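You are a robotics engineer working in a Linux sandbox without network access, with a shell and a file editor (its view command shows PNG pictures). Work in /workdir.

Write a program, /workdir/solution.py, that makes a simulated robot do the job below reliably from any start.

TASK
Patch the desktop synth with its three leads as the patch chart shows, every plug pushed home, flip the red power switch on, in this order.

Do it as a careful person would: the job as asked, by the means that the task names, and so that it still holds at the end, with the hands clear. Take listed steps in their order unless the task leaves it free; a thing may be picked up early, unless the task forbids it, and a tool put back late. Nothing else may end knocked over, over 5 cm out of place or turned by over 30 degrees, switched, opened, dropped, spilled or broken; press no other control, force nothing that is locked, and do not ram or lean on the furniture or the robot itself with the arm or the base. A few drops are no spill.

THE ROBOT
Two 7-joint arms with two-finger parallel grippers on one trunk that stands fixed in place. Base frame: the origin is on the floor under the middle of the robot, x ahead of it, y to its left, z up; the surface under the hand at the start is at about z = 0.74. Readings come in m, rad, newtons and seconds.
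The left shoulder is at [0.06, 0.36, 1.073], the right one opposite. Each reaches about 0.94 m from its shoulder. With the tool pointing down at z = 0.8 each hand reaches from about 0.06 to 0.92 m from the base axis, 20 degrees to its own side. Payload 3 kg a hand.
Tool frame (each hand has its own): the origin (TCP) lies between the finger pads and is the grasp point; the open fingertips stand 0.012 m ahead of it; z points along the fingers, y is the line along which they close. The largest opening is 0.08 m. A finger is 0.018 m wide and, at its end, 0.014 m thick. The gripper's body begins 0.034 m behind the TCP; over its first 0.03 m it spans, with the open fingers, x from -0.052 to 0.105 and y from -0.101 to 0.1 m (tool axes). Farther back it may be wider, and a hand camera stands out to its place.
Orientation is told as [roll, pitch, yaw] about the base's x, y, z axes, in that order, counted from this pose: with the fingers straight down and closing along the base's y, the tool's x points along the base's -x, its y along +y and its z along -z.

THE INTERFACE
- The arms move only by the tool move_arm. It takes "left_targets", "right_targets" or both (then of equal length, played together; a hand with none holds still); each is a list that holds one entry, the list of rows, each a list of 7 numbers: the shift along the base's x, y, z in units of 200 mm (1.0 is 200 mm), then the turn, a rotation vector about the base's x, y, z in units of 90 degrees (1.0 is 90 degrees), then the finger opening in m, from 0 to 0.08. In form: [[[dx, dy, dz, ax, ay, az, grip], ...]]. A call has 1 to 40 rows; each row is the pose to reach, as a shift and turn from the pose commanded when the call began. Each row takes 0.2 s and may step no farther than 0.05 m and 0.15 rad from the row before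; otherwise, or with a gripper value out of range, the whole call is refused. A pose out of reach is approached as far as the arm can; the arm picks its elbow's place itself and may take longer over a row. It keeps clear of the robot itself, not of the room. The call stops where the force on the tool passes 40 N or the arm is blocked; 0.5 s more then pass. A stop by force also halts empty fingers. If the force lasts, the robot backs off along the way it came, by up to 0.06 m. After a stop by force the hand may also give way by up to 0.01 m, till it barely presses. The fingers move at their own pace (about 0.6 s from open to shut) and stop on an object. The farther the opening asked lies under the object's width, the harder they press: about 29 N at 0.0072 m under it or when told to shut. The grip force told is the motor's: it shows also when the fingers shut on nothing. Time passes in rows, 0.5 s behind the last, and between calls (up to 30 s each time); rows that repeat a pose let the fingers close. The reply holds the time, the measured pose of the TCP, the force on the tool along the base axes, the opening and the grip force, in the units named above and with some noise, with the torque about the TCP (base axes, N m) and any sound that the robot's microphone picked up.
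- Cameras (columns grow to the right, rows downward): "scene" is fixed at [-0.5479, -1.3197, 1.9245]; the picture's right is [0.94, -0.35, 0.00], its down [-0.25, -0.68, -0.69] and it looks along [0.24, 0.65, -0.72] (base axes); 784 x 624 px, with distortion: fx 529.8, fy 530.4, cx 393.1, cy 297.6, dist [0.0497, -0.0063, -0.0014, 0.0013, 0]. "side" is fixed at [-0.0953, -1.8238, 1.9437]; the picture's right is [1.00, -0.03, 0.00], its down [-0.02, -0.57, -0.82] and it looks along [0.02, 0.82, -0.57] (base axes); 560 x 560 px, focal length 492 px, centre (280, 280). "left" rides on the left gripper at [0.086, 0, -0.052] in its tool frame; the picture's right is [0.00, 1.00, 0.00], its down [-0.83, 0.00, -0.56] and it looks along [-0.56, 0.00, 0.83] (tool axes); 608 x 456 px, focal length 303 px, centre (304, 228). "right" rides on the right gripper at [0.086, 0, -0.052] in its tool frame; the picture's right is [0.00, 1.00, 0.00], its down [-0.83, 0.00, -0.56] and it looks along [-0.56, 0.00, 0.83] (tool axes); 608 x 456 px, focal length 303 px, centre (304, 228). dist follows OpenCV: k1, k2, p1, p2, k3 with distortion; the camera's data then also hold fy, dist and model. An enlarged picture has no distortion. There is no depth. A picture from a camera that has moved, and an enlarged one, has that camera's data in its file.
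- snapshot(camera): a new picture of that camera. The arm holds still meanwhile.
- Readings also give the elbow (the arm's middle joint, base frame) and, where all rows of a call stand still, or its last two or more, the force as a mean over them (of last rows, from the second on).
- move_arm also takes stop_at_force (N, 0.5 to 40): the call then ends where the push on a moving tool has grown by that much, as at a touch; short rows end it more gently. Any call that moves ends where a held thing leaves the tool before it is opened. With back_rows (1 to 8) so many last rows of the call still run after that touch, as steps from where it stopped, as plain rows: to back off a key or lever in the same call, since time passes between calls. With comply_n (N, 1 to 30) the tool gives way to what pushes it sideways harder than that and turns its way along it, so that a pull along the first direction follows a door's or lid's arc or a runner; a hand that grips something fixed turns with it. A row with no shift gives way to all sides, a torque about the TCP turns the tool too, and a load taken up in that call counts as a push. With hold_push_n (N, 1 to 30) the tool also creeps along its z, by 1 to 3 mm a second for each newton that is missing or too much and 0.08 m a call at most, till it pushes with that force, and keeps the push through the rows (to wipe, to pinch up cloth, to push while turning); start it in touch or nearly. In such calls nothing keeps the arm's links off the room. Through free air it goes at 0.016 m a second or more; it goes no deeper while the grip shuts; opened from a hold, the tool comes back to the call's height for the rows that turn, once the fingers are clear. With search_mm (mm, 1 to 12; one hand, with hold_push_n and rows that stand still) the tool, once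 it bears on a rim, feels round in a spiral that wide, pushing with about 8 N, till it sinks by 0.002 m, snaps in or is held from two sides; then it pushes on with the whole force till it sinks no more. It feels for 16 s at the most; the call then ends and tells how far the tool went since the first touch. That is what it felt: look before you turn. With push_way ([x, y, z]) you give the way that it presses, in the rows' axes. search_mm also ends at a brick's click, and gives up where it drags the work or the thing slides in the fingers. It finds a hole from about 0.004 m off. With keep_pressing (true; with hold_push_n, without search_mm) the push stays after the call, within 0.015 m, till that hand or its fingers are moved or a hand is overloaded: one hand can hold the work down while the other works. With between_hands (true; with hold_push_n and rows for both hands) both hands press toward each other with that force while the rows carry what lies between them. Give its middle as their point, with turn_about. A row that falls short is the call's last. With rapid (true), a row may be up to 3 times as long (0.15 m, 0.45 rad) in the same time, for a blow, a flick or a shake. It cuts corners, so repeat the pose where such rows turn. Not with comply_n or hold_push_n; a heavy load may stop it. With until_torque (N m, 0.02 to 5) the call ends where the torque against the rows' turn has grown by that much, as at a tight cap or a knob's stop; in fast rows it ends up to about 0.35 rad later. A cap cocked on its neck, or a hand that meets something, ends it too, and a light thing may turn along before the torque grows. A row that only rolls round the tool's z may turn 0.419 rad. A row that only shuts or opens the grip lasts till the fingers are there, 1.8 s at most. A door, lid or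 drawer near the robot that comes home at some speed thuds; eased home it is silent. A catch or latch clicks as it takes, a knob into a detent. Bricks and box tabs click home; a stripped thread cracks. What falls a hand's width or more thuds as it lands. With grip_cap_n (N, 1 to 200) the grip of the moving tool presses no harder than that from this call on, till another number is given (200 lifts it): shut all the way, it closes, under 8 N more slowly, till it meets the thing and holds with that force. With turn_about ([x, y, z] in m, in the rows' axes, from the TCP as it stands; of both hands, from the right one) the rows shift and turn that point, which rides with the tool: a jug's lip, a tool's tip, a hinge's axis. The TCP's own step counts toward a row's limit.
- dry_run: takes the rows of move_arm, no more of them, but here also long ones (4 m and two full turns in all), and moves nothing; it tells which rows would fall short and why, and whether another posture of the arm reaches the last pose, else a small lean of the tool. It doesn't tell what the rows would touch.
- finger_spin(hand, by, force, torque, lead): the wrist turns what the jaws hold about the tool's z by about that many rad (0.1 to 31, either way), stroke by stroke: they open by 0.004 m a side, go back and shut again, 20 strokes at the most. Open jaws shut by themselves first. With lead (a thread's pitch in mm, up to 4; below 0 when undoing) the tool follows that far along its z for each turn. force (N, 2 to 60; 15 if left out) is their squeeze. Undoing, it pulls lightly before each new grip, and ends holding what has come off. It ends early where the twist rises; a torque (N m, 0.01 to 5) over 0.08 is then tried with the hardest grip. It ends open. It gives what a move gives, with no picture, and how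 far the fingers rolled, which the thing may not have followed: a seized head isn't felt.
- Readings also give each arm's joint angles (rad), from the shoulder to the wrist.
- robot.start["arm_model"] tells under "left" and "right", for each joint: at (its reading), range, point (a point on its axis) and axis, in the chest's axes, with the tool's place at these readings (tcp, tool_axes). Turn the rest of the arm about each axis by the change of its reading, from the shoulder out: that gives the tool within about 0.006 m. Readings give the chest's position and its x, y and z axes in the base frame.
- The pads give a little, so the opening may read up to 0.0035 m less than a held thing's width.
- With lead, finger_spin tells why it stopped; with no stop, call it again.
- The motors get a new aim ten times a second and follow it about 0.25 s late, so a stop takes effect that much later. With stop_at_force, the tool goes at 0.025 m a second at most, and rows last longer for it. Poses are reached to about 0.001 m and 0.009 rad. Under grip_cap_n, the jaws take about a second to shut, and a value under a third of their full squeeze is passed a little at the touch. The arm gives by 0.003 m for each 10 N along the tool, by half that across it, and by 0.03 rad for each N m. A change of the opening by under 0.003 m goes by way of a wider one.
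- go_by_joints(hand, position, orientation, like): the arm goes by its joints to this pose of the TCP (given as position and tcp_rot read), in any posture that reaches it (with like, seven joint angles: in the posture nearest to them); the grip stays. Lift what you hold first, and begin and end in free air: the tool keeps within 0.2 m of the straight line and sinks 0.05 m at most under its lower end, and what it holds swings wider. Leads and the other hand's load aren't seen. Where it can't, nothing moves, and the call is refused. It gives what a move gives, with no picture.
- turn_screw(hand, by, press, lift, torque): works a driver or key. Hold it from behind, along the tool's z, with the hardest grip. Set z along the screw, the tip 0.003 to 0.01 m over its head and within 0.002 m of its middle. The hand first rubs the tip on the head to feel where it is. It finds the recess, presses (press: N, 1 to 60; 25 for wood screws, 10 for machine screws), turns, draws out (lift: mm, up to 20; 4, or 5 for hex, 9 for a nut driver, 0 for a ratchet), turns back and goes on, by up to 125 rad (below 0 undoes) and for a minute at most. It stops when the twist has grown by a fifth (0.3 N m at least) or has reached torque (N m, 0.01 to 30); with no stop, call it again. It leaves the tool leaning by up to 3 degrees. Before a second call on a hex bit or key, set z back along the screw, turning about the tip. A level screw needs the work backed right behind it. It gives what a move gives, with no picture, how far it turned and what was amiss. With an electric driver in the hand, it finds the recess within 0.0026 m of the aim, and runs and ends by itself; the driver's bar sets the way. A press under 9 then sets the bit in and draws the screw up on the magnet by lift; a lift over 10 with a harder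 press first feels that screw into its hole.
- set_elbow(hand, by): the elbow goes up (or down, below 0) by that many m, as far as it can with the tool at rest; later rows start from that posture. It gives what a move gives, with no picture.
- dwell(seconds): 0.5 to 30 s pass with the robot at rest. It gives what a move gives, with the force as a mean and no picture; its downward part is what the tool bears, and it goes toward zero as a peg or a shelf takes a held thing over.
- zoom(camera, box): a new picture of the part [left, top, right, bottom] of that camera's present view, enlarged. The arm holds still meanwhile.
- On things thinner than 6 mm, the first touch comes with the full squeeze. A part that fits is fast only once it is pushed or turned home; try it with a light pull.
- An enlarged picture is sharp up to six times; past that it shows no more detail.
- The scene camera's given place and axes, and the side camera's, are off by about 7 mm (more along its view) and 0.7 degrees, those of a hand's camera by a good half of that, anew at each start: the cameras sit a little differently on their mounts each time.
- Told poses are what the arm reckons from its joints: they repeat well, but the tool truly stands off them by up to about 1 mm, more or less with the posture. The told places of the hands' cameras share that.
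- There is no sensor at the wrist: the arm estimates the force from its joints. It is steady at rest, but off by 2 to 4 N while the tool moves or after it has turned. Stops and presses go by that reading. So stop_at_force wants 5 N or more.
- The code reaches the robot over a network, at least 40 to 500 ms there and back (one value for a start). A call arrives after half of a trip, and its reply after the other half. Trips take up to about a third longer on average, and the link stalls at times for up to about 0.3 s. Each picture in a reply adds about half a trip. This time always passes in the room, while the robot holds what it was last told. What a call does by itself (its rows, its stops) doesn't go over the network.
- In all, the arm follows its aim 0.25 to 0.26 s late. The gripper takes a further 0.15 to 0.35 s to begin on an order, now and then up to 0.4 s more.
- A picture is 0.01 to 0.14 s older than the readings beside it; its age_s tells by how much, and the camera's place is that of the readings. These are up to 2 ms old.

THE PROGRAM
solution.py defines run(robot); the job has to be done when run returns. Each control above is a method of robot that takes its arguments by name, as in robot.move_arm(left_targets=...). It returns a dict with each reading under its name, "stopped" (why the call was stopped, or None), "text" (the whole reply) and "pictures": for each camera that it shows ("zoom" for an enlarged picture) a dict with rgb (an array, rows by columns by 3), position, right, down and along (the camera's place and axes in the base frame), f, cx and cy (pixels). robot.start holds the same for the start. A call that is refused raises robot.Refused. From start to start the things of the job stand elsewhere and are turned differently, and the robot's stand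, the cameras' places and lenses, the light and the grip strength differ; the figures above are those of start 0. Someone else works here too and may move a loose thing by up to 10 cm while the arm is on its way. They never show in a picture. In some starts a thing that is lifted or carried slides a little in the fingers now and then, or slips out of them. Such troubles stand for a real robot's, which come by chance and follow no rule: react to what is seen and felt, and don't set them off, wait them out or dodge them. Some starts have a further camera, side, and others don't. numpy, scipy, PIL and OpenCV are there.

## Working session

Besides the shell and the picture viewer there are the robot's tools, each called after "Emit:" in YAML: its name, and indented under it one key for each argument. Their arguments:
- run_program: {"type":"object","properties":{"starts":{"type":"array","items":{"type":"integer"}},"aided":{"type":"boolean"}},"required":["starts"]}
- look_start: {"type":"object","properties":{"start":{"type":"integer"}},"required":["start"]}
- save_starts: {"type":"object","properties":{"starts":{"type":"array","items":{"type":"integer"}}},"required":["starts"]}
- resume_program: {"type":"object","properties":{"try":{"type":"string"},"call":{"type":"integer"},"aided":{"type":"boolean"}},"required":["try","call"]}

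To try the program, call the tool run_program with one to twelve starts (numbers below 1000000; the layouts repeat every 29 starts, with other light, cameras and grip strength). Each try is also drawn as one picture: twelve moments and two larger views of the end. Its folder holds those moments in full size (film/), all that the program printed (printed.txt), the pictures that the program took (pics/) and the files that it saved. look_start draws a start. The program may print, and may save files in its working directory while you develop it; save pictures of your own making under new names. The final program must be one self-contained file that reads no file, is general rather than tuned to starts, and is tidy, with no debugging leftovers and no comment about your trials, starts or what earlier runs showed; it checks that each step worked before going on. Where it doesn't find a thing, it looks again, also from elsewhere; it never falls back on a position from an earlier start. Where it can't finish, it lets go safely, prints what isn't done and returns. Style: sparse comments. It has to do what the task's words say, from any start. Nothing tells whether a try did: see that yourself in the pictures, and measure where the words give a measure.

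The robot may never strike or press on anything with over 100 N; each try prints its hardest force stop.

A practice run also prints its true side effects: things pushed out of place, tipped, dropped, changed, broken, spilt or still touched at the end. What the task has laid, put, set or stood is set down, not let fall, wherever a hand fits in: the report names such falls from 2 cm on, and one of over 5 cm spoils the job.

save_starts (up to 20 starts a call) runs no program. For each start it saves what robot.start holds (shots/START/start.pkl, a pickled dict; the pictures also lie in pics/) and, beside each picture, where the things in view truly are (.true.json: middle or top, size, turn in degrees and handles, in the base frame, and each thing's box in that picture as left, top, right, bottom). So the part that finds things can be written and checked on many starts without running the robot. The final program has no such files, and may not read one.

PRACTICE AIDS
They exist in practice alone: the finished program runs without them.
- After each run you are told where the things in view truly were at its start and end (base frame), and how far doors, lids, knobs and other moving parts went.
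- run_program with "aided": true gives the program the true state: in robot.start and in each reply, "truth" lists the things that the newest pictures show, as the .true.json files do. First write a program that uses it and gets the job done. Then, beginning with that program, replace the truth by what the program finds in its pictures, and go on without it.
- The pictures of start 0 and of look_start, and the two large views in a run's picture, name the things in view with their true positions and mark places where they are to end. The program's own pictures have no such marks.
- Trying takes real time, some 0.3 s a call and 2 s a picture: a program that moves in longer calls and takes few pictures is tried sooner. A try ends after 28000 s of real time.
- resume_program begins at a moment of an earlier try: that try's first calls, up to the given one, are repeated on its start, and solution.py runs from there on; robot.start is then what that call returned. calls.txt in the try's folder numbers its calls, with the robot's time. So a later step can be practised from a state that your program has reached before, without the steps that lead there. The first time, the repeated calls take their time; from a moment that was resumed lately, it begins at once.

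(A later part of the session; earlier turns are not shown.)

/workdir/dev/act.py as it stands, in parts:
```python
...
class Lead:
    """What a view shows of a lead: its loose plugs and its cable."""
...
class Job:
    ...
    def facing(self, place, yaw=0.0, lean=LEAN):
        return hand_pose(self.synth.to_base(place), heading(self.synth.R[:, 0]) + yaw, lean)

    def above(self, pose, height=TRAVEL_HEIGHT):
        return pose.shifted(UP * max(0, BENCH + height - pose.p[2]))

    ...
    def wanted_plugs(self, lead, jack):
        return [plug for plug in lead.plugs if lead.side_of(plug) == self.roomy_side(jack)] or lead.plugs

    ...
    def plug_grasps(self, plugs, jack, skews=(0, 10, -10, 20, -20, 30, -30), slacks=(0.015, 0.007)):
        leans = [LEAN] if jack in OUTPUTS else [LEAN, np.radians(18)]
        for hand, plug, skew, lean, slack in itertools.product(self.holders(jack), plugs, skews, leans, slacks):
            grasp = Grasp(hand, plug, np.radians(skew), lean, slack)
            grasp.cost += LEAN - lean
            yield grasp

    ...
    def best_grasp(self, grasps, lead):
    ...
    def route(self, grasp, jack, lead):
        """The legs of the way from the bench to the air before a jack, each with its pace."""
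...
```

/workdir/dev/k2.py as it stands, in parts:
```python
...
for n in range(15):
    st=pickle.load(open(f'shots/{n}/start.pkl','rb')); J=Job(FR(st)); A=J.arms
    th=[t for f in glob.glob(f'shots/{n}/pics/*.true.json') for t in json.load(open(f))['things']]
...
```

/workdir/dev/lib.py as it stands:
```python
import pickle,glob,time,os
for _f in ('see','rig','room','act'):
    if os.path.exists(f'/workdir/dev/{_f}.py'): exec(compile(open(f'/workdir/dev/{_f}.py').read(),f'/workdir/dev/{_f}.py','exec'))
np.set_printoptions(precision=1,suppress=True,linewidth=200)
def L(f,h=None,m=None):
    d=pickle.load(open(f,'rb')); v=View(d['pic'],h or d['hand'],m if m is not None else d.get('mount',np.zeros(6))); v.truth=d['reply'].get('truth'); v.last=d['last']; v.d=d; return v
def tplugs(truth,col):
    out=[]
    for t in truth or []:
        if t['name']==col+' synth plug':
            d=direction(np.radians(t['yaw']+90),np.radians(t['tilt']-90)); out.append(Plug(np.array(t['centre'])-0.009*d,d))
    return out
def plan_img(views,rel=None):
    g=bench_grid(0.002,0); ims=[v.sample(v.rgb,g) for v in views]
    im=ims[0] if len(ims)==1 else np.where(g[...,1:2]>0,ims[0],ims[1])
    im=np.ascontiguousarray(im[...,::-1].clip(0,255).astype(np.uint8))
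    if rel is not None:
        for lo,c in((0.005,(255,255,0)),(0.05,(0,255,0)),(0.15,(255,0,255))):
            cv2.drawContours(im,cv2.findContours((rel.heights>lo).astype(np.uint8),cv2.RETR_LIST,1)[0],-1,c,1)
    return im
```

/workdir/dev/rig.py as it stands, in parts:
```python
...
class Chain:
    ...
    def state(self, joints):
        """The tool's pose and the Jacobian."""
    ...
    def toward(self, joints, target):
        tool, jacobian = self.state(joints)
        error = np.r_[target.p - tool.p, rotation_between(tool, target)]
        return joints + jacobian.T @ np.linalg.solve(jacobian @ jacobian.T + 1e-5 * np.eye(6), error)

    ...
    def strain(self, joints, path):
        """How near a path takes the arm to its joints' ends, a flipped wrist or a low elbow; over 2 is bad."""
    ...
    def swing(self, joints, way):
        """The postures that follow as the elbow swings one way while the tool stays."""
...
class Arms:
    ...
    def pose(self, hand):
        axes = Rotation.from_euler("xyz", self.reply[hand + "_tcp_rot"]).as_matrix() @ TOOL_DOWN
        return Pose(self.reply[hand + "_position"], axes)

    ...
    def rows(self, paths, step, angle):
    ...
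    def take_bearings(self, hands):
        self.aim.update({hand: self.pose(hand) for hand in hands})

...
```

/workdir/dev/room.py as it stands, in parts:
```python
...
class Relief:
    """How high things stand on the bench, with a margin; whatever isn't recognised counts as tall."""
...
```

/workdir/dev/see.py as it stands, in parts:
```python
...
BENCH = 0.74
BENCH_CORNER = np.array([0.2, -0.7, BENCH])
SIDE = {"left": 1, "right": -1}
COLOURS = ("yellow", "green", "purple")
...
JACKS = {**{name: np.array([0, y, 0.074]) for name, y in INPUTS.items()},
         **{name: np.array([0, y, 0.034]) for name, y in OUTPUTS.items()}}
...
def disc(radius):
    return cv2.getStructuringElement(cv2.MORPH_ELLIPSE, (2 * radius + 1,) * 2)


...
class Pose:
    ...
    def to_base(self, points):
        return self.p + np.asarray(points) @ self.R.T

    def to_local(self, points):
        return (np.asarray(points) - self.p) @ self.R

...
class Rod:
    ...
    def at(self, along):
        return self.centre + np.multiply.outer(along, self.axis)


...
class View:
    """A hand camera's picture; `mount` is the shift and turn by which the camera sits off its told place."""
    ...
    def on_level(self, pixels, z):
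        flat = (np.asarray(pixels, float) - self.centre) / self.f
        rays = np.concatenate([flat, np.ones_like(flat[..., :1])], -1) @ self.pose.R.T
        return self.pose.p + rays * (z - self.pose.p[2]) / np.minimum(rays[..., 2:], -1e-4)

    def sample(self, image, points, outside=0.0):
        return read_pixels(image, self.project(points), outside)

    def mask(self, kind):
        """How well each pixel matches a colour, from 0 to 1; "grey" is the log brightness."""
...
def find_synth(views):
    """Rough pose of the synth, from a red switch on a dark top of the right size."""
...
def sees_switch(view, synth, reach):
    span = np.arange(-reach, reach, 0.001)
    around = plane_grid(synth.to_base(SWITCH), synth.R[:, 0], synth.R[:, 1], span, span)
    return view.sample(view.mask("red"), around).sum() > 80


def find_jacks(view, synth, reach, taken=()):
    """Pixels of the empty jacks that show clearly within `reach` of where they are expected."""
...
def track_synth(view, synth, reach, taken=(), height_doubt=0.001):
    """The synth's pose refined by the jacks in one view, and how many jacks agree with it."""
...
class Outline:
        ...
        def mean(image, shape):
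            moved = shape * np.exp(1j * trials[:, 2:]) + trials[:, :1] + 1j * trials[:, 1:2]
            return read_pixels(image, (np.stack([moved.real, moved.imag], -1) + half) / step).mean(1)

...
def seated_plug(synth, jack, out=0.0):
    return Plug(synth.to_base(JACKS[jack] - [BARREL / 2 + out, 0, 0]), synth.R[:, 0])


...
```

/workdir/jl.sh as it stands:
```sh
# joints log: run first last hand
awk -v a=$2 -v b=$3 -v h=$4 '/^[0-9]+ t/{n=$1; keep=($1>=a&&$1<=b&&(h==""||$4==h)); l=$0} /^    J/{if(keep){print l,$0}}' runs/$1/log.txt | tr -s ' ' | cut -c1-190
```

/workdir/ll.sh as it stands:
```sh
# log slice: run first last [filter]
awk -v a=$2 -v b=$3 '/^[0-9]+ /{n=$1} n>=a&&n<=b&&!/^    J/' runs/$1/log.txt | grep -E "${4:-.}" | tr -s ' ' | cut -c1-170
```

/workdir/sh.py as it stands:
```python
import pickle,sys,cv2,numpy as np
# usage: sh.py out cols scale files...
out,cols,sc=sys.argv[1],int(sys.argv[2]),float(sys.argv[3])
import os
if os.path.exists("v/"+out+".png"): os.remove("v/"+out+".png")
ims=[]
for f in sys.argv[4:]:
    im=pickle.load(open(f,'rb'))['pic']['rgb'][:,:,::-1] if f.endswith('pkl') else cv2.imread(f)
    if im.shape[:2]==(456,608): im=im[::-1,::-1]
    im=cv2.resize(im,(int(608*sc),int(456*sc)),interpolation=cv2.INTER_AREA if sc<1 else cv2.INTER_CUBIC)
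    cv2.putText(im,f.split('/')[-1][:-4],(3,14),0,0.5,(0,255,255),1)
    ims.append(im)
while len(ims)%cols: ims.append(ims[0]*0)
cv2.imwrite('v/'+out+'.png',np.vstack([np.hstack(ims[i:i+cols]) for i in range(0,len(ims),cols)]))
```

View /workdir/v/a.png

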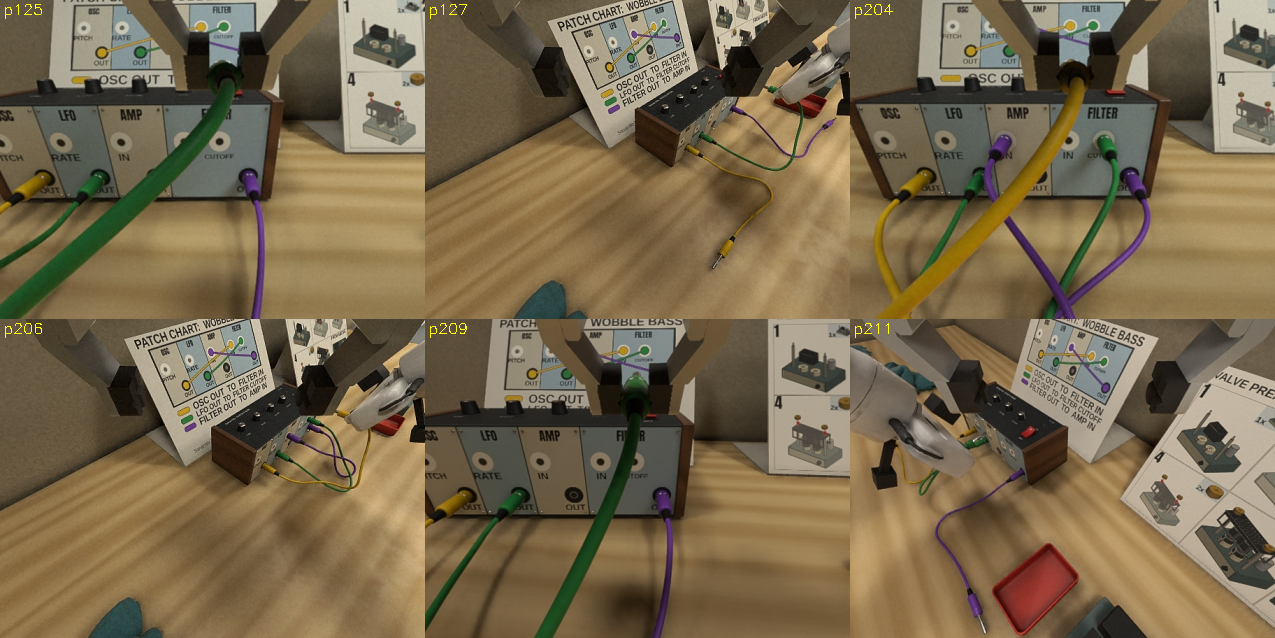

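```bash
cd /workdir && sh ll.sh 008_start9 76 103 | grep -v '^ T' ; sh jl.sh 008_start9 94 103 r | awk '{print $1,$(NF-6),$(NF-5),$(NF-4),$(NF-3),$(NF-2),$(NF-1),$NF}'; python sh.py a 3 0.7 runs/008_start9/p{005,074,146,147,223,321}.pkl
```

```text
76 t151 go_by_joints<prepare r [ 560.6 -220.4 1121.1] [-0.2 10.2 0.1] F [1.5, -0.1, 0.8] w79.9
77 t153 go_by_joints<prepare r [ 560.6 -219.8 1120.5] [-0.2 10.2 0.1] F [1.0, 0.5, 0.6] w79.9
78 t157 fly<pick l [ 420.4 548.7 1100.4] [-0.2 0.4 -0.1] F [1.4, -4.1, -1.0] w79.9
78 t157 fly<pick r [ 754.3 -316.3 929.9] [ 0.1 -0.2 41.8] F [3.9, 0.9, -0.4] w28.4
79 t162 pick<fetch r [ 754.2 -315.7 828. ] [ 0.1 -0.2 41.8] F [0.5, 1.8, 1.1] w28.4
80 zoom right pick<fetch
81 t167 pick<fetch r [ 753.8 -317.5 756. ] [-0.3 0.1 41.8] F [0.7, -1.1, 0.5] w28.4
82 t168 pick<fetch r [ 754. -317.1 752.6] [-0.3 0.1 41.8] F [-1.8, 0.5, 0.9] w28.4
83 t170 pick<fetch r [ 753.9 -317.1 752.5] [-0.3 0.1 41.8] F [-2.0, 0.7, 1.0] w12.5
84 t178 put_down<fetch r [ 599.4 -284.7 789.5] [-0.4 0.1 41.8] F [0.8, -0.9, -1.4] w12.5
85 t181 put_down<fetch r [ 575.9 -256.1 789.5] [-0.4 0.1 41.8] F [-0.3, -0.1, -0.5] w12.5
86 t183 put_down<fetch r [ 575.2 -256. 765.6] [-0.3 0.1 41.8] F [0.4, -0.2, 0.1] w12.5
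# 86 put_down<fetch !! ['stopped in row 7 (right hand): the force on the tool passed its limit at 40 N (the readings are from after the stop); the commanded pose is now t
87 t184 let_go<put_down r [ 575.2 -256. 765.5] [-0.3 0.1 41.8] F [0.6, -0.2, 0.1] w27.7
88 t185 let_go<put_down r [ 575.4 -256.5 779.1] [-0.3 0.1 41.8] F [0.1, 0.6, -1.0] w27.7
89 t186 let_go<put_down r [ 575.4 -256.4 779. ] [-0.3 0.1 41.8] F [0.4, 0.2, -1.0] w49.8
90 t189 clear_hands<survey r [ 575.2 -256.1 959.7] [-0.4 0.1 41.8] F [0.7, 0.1, -0.6] w49.8
91 t192 clear_hands<survey l [ 559.9 219.3 1120. ] [-0.3 10.3 -0.3] F [1.4, -3.1, -0.6] w79.9
91 t192 clear_hands<survey r [ 560.1 -220.1 1119.5] [-0.3 10. 0. ] F [-2.7, 0.0, 0.0] w79.9
92 snapshot left survey<patch
93 snapshot right survey<patch
94 zoom right inspect<patch
# 94 t192 inspect yellow -> yellow ['P[-56, -250, 9]59/-0', 'P[-67, -279, 9]24/-0'] cable16
# 94 t192 best_grasp -> G(right P[-67, -279, 9]24/-0 skew0 lean30 op28 c0.0)
# 94 t192 landing OSC OUT -> 0.1550
95 t197 fly<pick l [ 419.7 550.9 1100.3] [0. 0.3 0.1] F [1.1, -3.3, -0.2] w79.9
95 t197 fly<pick r [ 562. -262.4 930.9] [ 0.4 -30. 12.1] F [-1.5, -0.7, -0.7] w27.4
96 t202 pick<patch r [ 561.4 -261.5 830.7] [ 0.4 -29.9 12.1] F [0.1, 0.5, 0.0] w27.4
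97 zoom right pick<patch
98 t207 pick<patch r [ 557.7 -263.3 760. ] [ -0.2 -29.9 12.4] F [-0.4, 0.2, -0.6] w27.4
99 t208 pick<patch r [ 557.8 -263.3 756.2] [ -0.2 -29.9 12.4] F [-0.9, 0.8, 0.1] w27.4
100 t209 pick<patch r [ 557.9 -263.2 756.2] [ -0.2 -29.9 12.4] F [-0.9, -0.1, 0.0] w12.5
101 t214 patch r [ 509.4 -251. 813.9] [ -0.1 -10. 12.7] F [1.6, 0.5, 0.6] w12.5
102 t216 patch r [ 506.5 -251.6 890.7] [ 0. -10.4 6.3] F [0.1, -0.1, -0.2] w12.5
# 102 patch !! ['right hand out of reach, approached as far as the arm can: row 5 (row 5: joint 5, 6 at its end (1 is at the shoulder); short by 0.018 m and 0.017 rad)']
# 102 SETBACK the lead is caught patch
# 102 t216 resting_place yellow -> [-120, -270, 18]0
103 t218 put_down r [ 522.8 -239.9 891.3] [ 0. -30. -12.] F [-0.6, -2.4, -0.7] w12.5
95 [0.593, 0.08, -0.237, 2.58, 0.939, -0.061, -0.803]
96 [0.632, 0.41, -0.29, 2.257, 2.302, 0.04, -2.114]
98 [0.737, 0.614, -0.408, 2.203, 2.512, 0.187, -2.25]
99 [0.74, 0.627, -0.412, 2.199, 2.519, 0.194, -2.251]
100 [0.74, 0.627, -0.412, 2.199, 2.517, 0.194, -2.25]
101 [-0.346, 0.648, 0.799, 2.136, 2.142, -0.559, -2.183]
102 [0.003, 0.379, 0.323, 2.049, 2.861, -0.571, -2.733]
103 [1.037, 0.328, -0.515, 2.302, 2.262, -0.265, -1.532]
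```

View /workdir/v/a.png

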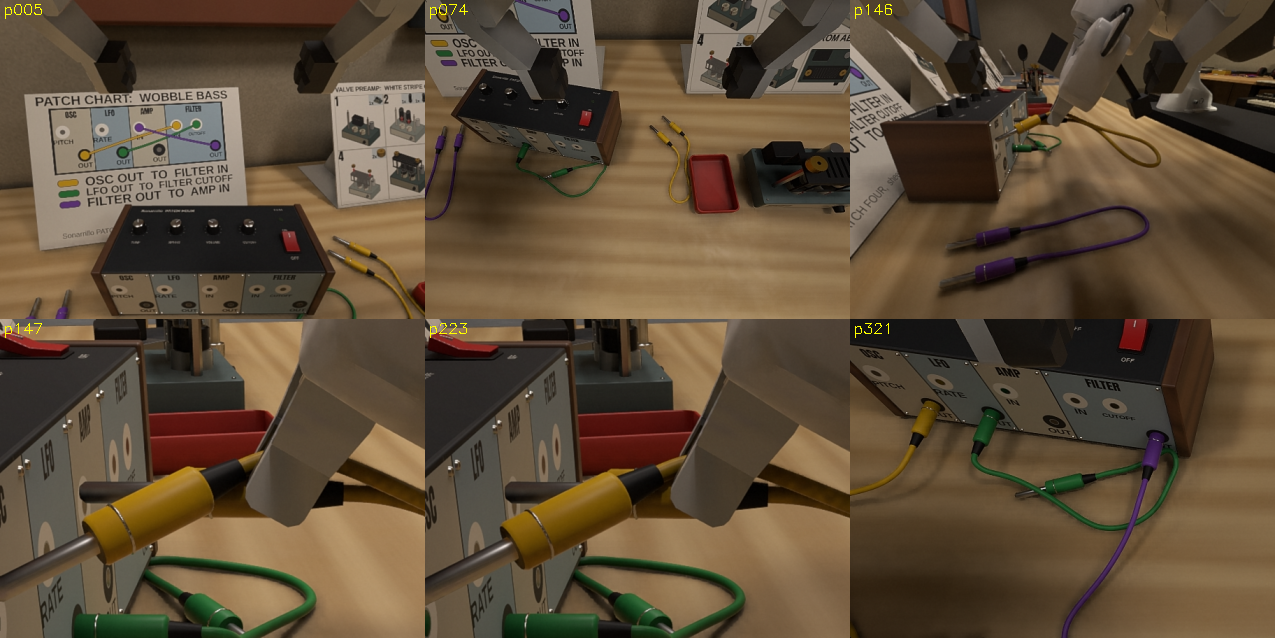

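```bash
cd /workdir && sh jl.sh 008_start10 140 166 l | awk '{print $1,$3,$(NF-6),$(NF-5),$(NF-4),$(NF-3),$(NF-2),$(NF-1),$NF}'; cat > dev/t8.py <<'E'
exec(open('dev/lib.py').read())
v=L('runs/008_start9/p005.pkl'); S=Pose(*v.d['synth'])
scale = v.f / v.pose.to_local(S.to_base([0.3, 0, 0.2]))[2]; print(scale)
ims=[]
for c in COLOURS:
    m=(v.mask(c) > 0.4).astype(np.uint8)
    thick = cv2.morphologyEx(m, cv2.MORPH_OPEN, disc(max(2, round(0.0045 * scale))))
    _,_,st,ce=cv2.connectedComponentsWithStats(thick); print(c,[(np.round(a).tolist(),b[2:4].tolist()) for a,b in zip(ce[1:],st[1:])])
for f in ['1/p125','1/p204','1/p228','1/p097','1/p146','10/p120','10/p209','10/p092']:
    v=L(f'runs/008_start{f}.pkl'); S=Pose(*v.d['synth']); P=v.d['plugged']
    print(f,sees_switch(v,S,.012),list(find_jacks(v,S,.012,P)),track_synth(v,S,.012,P)[1],[round(float(v.sample(v.mask(c),seated_plug(S,j).at(np.linspace(-.012,.012,9))).mean()),2) for j,c in P.items()])
E
python dev/t8.py
```

```text
144 confirm_synth<insert [1.794, -0.3, -1.716, 1.932, -0.265, 1.098, -0.555]
152 clear_hands<survey [2.162, -0.307, -1.925, 1.744, -0.246, 1.468, 0.293]
156 go_by_joints<prepare [2.058, -0.452, -1.74, 1.74, -0.391, 1.504, 0.396]
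157 go_by_joints<prepare [2.08, -1.025, -1.379, 1.681, -0.888, 1.81, 0.723]
158 fly<pick [2.733, -1.325, -1.766, 1.653, -1.627, 0.915, 0.607]
159 pick<patch [2.779, -1.445, -1.89, 1.599, -1.772, 0.806, 0.656]
161 pick<patch [2.82, -1.541, -1.974, 1.522, -1.864, 0.719, 0.672]
162 pick<patch [2.824, -1.546, -1.979, 1.515, -1.869, 0.714, 0.672]
163 pick<patch [2.826, -1.543, -1.979, 1.515, -1.869, 0.721, 0.674]
164 patch [2.754, -1.377, -1.834, 1.639, -1.707, 0.855, 0.632]
165 patch [2.859, -1.613, -1.578, 1.592, -2.112, 1.381, 1.234]
166 put_down [2.723, -1.438, -1.709, 1.754, -1.946, 1.175, 1.178]
639.1408774708382
yellow [([2.0, 9.0], [7, 10]), ([10.0, 18.0], [9, 9]), ([16.0, 25.0], [7, 7]), ([94.0, 74.0], [26, 19]), ([111.0, 81.0], [7, 7]), ([91.0, 98.0], [32, 18]), ([510.0, 194.0], [27, 10]), ([486.0, 234.0], [16, 14]), ([355.0, 276.0], [9, 9])]
green [([508.0, 178.0], [28, 10]), ([431.0, 238.0], [17, 16]), ([327.0, 278.0], [11, 11])]
purple [([519.0, 8.0], [17, 18]), ([563.0, 1.0], [11, 5]), ([507.0, 163.0], [28, 10]), ([300.0, 247.0], [15, 14]), ([408.0, 273.0], [12, 11])]
1/p125 False ['LFO RATE', 'AMP IN', 'FILTER CUTOFF'] 3 [0.93, 0.98, 0.99]
1/p204 False ['OSC PITCH', 'LFO RATE', 'FILTER IN'] 3 [0.92, 0.93, 1.0, 0.98, 0.81]
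1/p228 False ['OSC PITCH', 'LFO RATE', 'FILTER IN', 'AMP OUT'] 4 [0.96, 0.95, 1.0, 0.99, 0.84]
1/p097 False ['LFO RATE', 'AMP IN', 'FILTER IN', 'FILTER CUTOFF', 'AMP OUT'] 5 [1.0, 0.97]
1/p146 False ['OSC PITCH', 'LFO RATE', 'AMP IN', 'FILTER CUTOFF'] 4 [1.0, 1.0, 0.94]
10/p120 False ['LFO RATE', 'AMP IN', 'FILTER IN', 'AMP OUT'] 4 [0.94, 1.0, 1.0]
10/p209 False ['LFO RATE', 'AMP IN', 'FILTER IN', 'AMP OUT'] 4 [1.0, 0.96, 1.0]
10/p092 False ['LFO RATE', 'AMP IN', 'FILTER IN', 'FILTER CUTOFF', 'AMP OUT'] 5 [1.0, 0.61]
```

```bash
cd /workdir && cat > dev/k3.py <<'E'
exec(open('dev/lib.py').read())
np.set_printoptions(precision=2)
class FR:
    Refused=Exception
    def __init__(s,st): s.start=st
st=pickle.load(open('shots/9/start.pkl','rb')); J=Job(FR(st)); A=J.arms; h='right'; ch=A.chain[h]
J.views=[L('runs/008_start9/p092.pkl'),L('runs/008_start9/p093.pkl')]; v=L('runs/008_start9/p094.pkl'); J.synth=Pose(*v.d['synth']); J.plugged=v.d['plugged']; J.relief=Relief(J.views,J.synth,J.plugged)
J.chart=dict(yellow=('OSC OUT','FILTER IN'),green=('LFO OUT','FILTER CUTOFF'),purple=('FILTER OUT','AMP IN'))
lead=Lead(v,'yellow',[],J.relief); jack='OSC OUT'
g=J.best_grasp(J.plug_grasps(J.wanted_plugs(lead,jack),jack),lead)
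A.reply=v.last; A.take_bearings(SIDE); q=np.array(v.last['right_joint angles']); print(q)
W=[J.above(g.pose,.19),g.pose]+[w for ws,_ in J.route(g,jack,lead) for w in ws]+[J.facing(JACKS[jack]+[-.025,0,.008])]
cands=ch.swing(q,-1)[::-1]+[q]+ch.swing(q,1)
for p in cands:
    out=[]
    for s,a in((.03,.1),(.015,.05),(.007,.025)):
        path=[r[h] for r in A.rows({h:W},s,a)]; out.append(ch.strain(p,path))
    qq=p; sm=9
    for t in path:
        qq=ch.toward(qq,t); Jm=ch.state(qq)[1].copy(); Jm[3:]*=.3; sm=min(sm,np.linalg.svd(Jm)[1][-1])
    print(p,np.array(out),'%.3f'%sm,'*' if p is q else '')
E
python dev/k3.py
```

```text
[ 0.78 -0.02 -0.52  1.93  0.03  1.4   0.25]
[-1.43 -0.58  1.42  1.89  0.55  1.55 -0.16] [2.28 2.23 2.22] 0.041 
[-1.37 -0.39  1.46  1.91  0.39  1.47 -0.03] [899.01  81.7    3.  ] 0.013 
[-1.29 -0.2   1.47  1.92  0.22  1.42  0.1 ] [  1.38  14.46 190.06] 0.001 
[-1.14 -0.07  1.37  1.93  0.11  1.4   0.19] [  1.38 909.51   1.49] 0.005 
[-0.93 -0.04  1.17  1.93  0.07  1.4   0.22] [1.19 1.74 2.55] 0.005 
[-0.71 -0.02  0.96  1.93  0.06  1.4   0.23] [1.18 1.26 2.  ] 0.009 
[-0.5  -0.02  0.75  1.93  0.05  1.4   0.24] [1.2  1.17 1.48] 0.009 
[-0.29 -0.02  0.54  1.93  0.05  1.4   0.24] [1.23 1.1  1.16] 0.009 
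[-0.07 -0.01  0.33  1.93  0.04  1.4   0.24] [1.13 1.04 1.04] 0.009 
[ 0.14 -0.01  0.12  1.93  0.04  1.4   0.25] [1.11 1.12 1.16] 0.009 
[ 0.35 -0.01 -0.09  1.93  0.04  1.4   0.25] [1.26 1.25 1.42] 0.009 
[ 0.56 -0.01 -0.3   1.93  0.04  1.4   0.25] [1.18 1.31 2.  ] 0.009 
[ 0.78 -0.02 -0.52  1.93  0.03  1.4   0.25] [1.08 1.33 1.56] 0.005 *
[ 0.99 -0.02 -0.73  1.93  0.03  1.4   0.26] [   1.15    1.58 1630.24] 0.002 
[ 1.2  -0.02 -0.94  1.93  0.02  1.4   0.26] [   1.77 1710.31    1.56] 0.010 
[ 1.42 -0.03 -1.15  1.93  0.01  1.4   0.27] [2019.66    1.74  612.08] 0.001 
[ 1.63 -0.07 -1.35  1.93 -0.02  1.4   0.3 ] [ 2.19 23.52 17.58] 0.004 
[ 1.79 -0.18 -1.46  1.93 -0.13  1.41  0.38] [2383.83   28.4     9.87] 0.010 
[ 1.88 -0.37 -1.46  1.92 -0.3   1.44  0.52] [3307.54   11.65    2.14] 0.019 
[ 1.94 -0.56 -1.43  1.9  -0.46  1.5   0.65] [2.1 2.1 2.1] 0.037 
[ 1.99 -0.75 -1.38  1.89 -0.62  1.59  0.77] [6.94 6.66 6.62] 0.056 
[ 2.06 -0.94 -1.32  1.87 -0.77  1.7   0.88] [6.36 6.3  6.3 ] 0.057 
[ 2.12 -1.13 -1.25  1.85 -0.91  1.83  0.97] [6.12 6.15 6.18] 0.058 
[ 2.2  -1.31 -1.17  1.83 -1.04  1.97  1.05] [6.38 6.41 6.44] 0.059 
[ 2.29 -1.48 -1.06  1.81 -1.17  2.12  1.12] [7.15 7.12 7.12] 0.061 
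```

```bash
cd /workdir && sh ll.sh 008_start9 280 291 | grep -vE 'T (yellow|green)' | cut -c1-140; sh ll.sh 008_start9 309 314 | grep -vE 'T (yellow|green)'| cut -c1-140; sh ll.sh 008_start0 209 216 | grep -v ' T ' | cut -c1-130; python sh.py a 4 0.52 runs/008_start0/p{210,213,216,198}.pkl runs/008_start10/p{331,334,337,325}.pkl
```

```text
280 t566 insert<patch l [ 590.8 -107.9 803.5] [ 0. -30. -12.2] F [0.3, -0.9, 1.9] w12.9
280 t566 insert<patch r [ 540.3 -291.7 869.2] [ 0.2 -29.8 77.7] F [-0.3, -1.6, 0.4] w79.5
 T purple [([0.613, -0.111, 0.794], -12.0, 0), ([0.462, -0.256, 0.747], -87.0, 0)]
281 snapshot left insert<patch
282 snapshot right measure<insert
283 zoom right measure<insert
# 283 t566 fit_held_plug purple -> P[-66, -124, 55]0/0 1.2909768
284 t569 enter<insert l [ 601.5 -110.5 783. ] [ 0. -29.9 -12.2] F [-0.2, 0.9, 0.5] w12.9
 T purple [([0.623, -0.114, 0.774], -12.0, 0), ([0.463, -0.256, 0.747], -86.0, 0)]
285 t572 enter<insert l [ 621.3 -114.8 783.5] [ -0.1 -29.9 -12.5] F [-3.0, -1.2, -0.9] w12.5
 T purple [([0.643, -0.118, 0.774], -12.0, 0), ([0.463, -0.256, 0.747], -88.0, 0)]
286 snapshot right enter<insert
# 286 t572 enter left FILTER OUT -> True
287 t576 push<insert l [ 637.4 -121.2 783. ] [ -0.2 -29.6 -12.4] F [-13.1, -0.8, 1.8] w12.9
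 T purple [([0.659, -0.125, 0.774], -12.0, 0), ([0.464, -0.256, 0.747], -93.0, 0)]
 T desktop [([0.759, -0.018, 0.797], -10.0, -90)]
288 t577 push<insert l [ 639.5 -121.9 782.8] [ -0.2 -29.6 -12.3] F [-14.9, -0.4, 1.4] w12.9
 T purple [([0.661, -0.125, 0.774], -12.0, 0), ([0.464, -0.256, 0.747], -94.0, 0)]
289 t578 push<insert l [ 641.5 -122.2 783.2] [ -0.2 -29.6 -12.4] F [-15.4, -1.7, 0.0] w12.5
 T purple [([0.663, -0.126, 0.774], -12.0, 0), ([0.464, -0.256, 0.747], -94.0, 0)]
 T desktop [([0.76, -0.018, 0.797], -10.0, -90)]
290 t579 push<insert l [ 641.5 -122.4 783.2] [ -0.2 -29.6 -12.2] F [-0.1, -1.4, -2.3] w12.5
291 t580 push<insert l [ 641.8 -122. 783.2] [ -0.2 -29.6 -12.7] F [0.2, -0.4, -2.0] w20.8
 T purple [([0.662, -0.127, 0.774], -10.0, 0), ([0.464, -0.256, 0.747], -94.0, 0)]
309 t611 fly<press_home l [ 420.7 549.1 1100.3] [-0.1 0.3 -0.1] F [1.3, -0.1, -1.2] w79.9
309 t611 fly<press_home r [ 623.3 -121.3 909.8] [ 0.2 -30.1 -9.8] F [-4.3, -3.8, -1.6] w21.5
310 t618 press_home r [ 642.5 -122.7 805.3] [ 0.2 -30.1 -9.8] F [-0.2, 0.0, -0.2] w21.5
311 t619 press_home r [ 642.9 -123.7 779.7] [ 0.2 -30.1 -9.8] F [0.8, 0.3, -0.5] w21.5
312 t620 press_home r [ 642.8 -123.8 779.8] [ 0.2 -30.1 -9.8] F [0.5, 0.3, -0.9] w12.9
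 T purple [([0.662, -0.127, 0.774], -9.0, 0), ([0.464, -0.256, 0.747], -94.0, 0)]
313 t623 push<press_home r [ 653.4 -125.4 780.1] [ 0.1 -29.9 -9.8] F [-1.8, -1.1, 0.9] w12.9
# 313 push<press_home !! ['heard: snap', "stopped in row 9 (right hand): the force on the tool changed by as much as was asked; the commande
 T purple [([0.673, -0.129, 0.774], -10.0, 0), ([0.464, -0.257, 0.747], -97.0, 0)]
314 t624 push<press_home r [ 653.4 -125.4 780.1] [ 0.1 -29.9 -9.8] F [-1.4, -0.9, 0.9] w12.9
209 t419 fly<switch_on l [ 420.7 550.5 1099.1] [ 0. 0.5 -0.1] F [-1.1, 1.2, -1.0] w79.8
209 t419 fly<switch_on r [730.5 -61. 960.6] [ -0.1 -22.7 -1.2] F [1.2, -0.2, 0.0] w79.8
210 zoom right switch_on
211 t423 switch_on r [730.4 -62.2 903. ] [ -0.3 -23.2 -0.5] F [-1.0, -0.3, -1.5] w0.0
212 t429 switch_on r [730.7 -62. 873.4] [ 0.2 -23.3 -1.1] F [2.1, 0.5, 1.8] w0.0
# 212 switch_on !! ['heard: click', "stopped in row 24 (right hand): the force on the tool changed by as much as was asked; the co
213 zoom right switch_on
214 t430 switch_on r [729. -62.2 902.8] [ -0.1 -22.7 -1.1] F [0.7, 0.6, 0.8] w0.0
215 t432 switch_on r [728.6 -62.4 959.8] [ 0.2 -22.5 -1.2] F [0.5, -0.2, 0.5] w79.4
216 zoom right switch_on
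```

View /workdir/v/a.png

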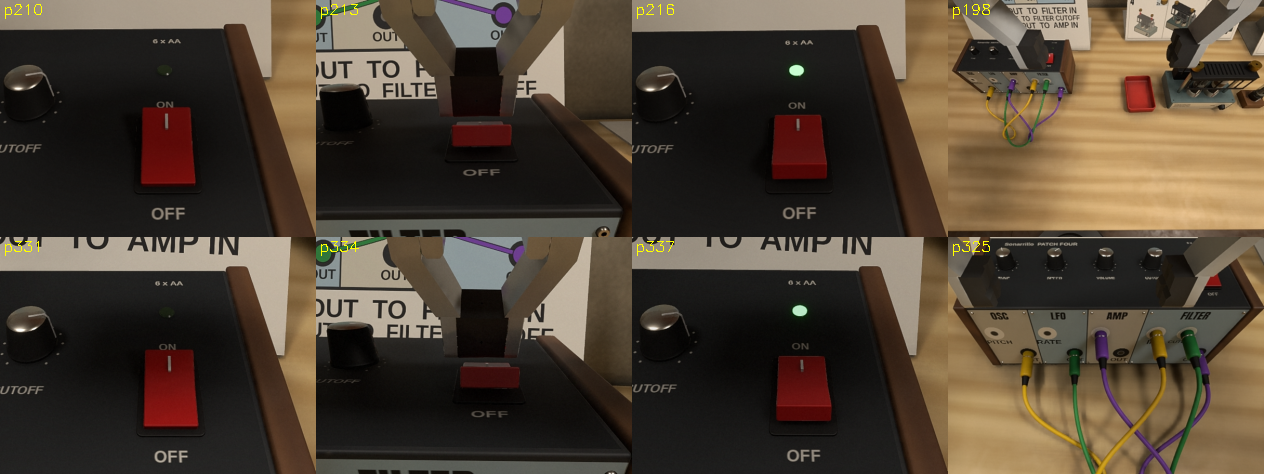

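```bash
cd /workdir && cat > dev/t9.py <<'E'
exec(open('dev/lib.py').read())
import json
for f in ('0/p216','10/p337','0/p210'):
    v=L(f'runs/008_start{f}.pkl'); S=Pose(*v.d['synth'])
    g=cv2.GaussianBlur(v.rgb[...,1]-.8*v.rgb[...,0],(0,0),5); r,c=np.unravel_index(g.argmax(),g.shape)
    print(S.to_local(v.on_level([c,r],BENCH+.114))*1000,v.rgb[r,c],v.sample(v.rgb,S.to_base([[.092,-.107,.114],[.092,-.09,.114]])))
    m=v.mask('red')>.5; n,l,st,ce=cv2.connectedComponentsWithStats(m.astype(np.uint8)); i=1+st[1:,4].argmax(); print('  sw',S.to_local(v.on_level(ce[i],BENCH+.118))*1000)
ims=[]
for n in range(15):
    st=pickle.load(open(f'shots/{n}/start.pkl','rb'))
    views=[View(st['pictures'][h],h,np.zeros(6)) for h in SIDE]; S=find_synth(views)
    im=plan_img(views)
    pts=(S.to_base([[0,-.152,0],[0,.152,0],[.12,.152,0],[.12,-.152,0]])-BENCH_CORNER)[:,1::-1]/.002
    cv2.polylines(im,[pts.astype(np.int32)],True,(255,255,0))
    im=np.ascontiguousarray(im[100:370,110:590][::-1,::-1]); cv2.putText(im,str(n),(3,260),0,.7,(0,255,255),2); ims.append(cv2.resize(im,None,fx=.9,fy=.9,interpolation=cv2.INTER_AREA))
cv2.imwrite('v/a.png',np.vstack([np.hstack(ims[i:i+3]) for i in range(0,15,3)]))
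E
python dev/t9.py
```

```text
[  85.1 -108.1  113.9] [198. 252. 207.] [[28.  32.6 26.8]
 [29.5 28.5 26.9]]
  sw [  39.2 -108.1  117.9]
[  86.4 -109.7  113.9] [184. 233. 196.] [[21.8 27.9 20.7]
 [20.8 20.8 19.4]]
  sw [  40.2 -109.9  117.8]
[ 139.6 -153.1  113.9] [175. 162. 143.] [[28.  27.  26. ]
 [29.3 28.  27. ]]
  sw [  39.2 -108.   117.9]
```

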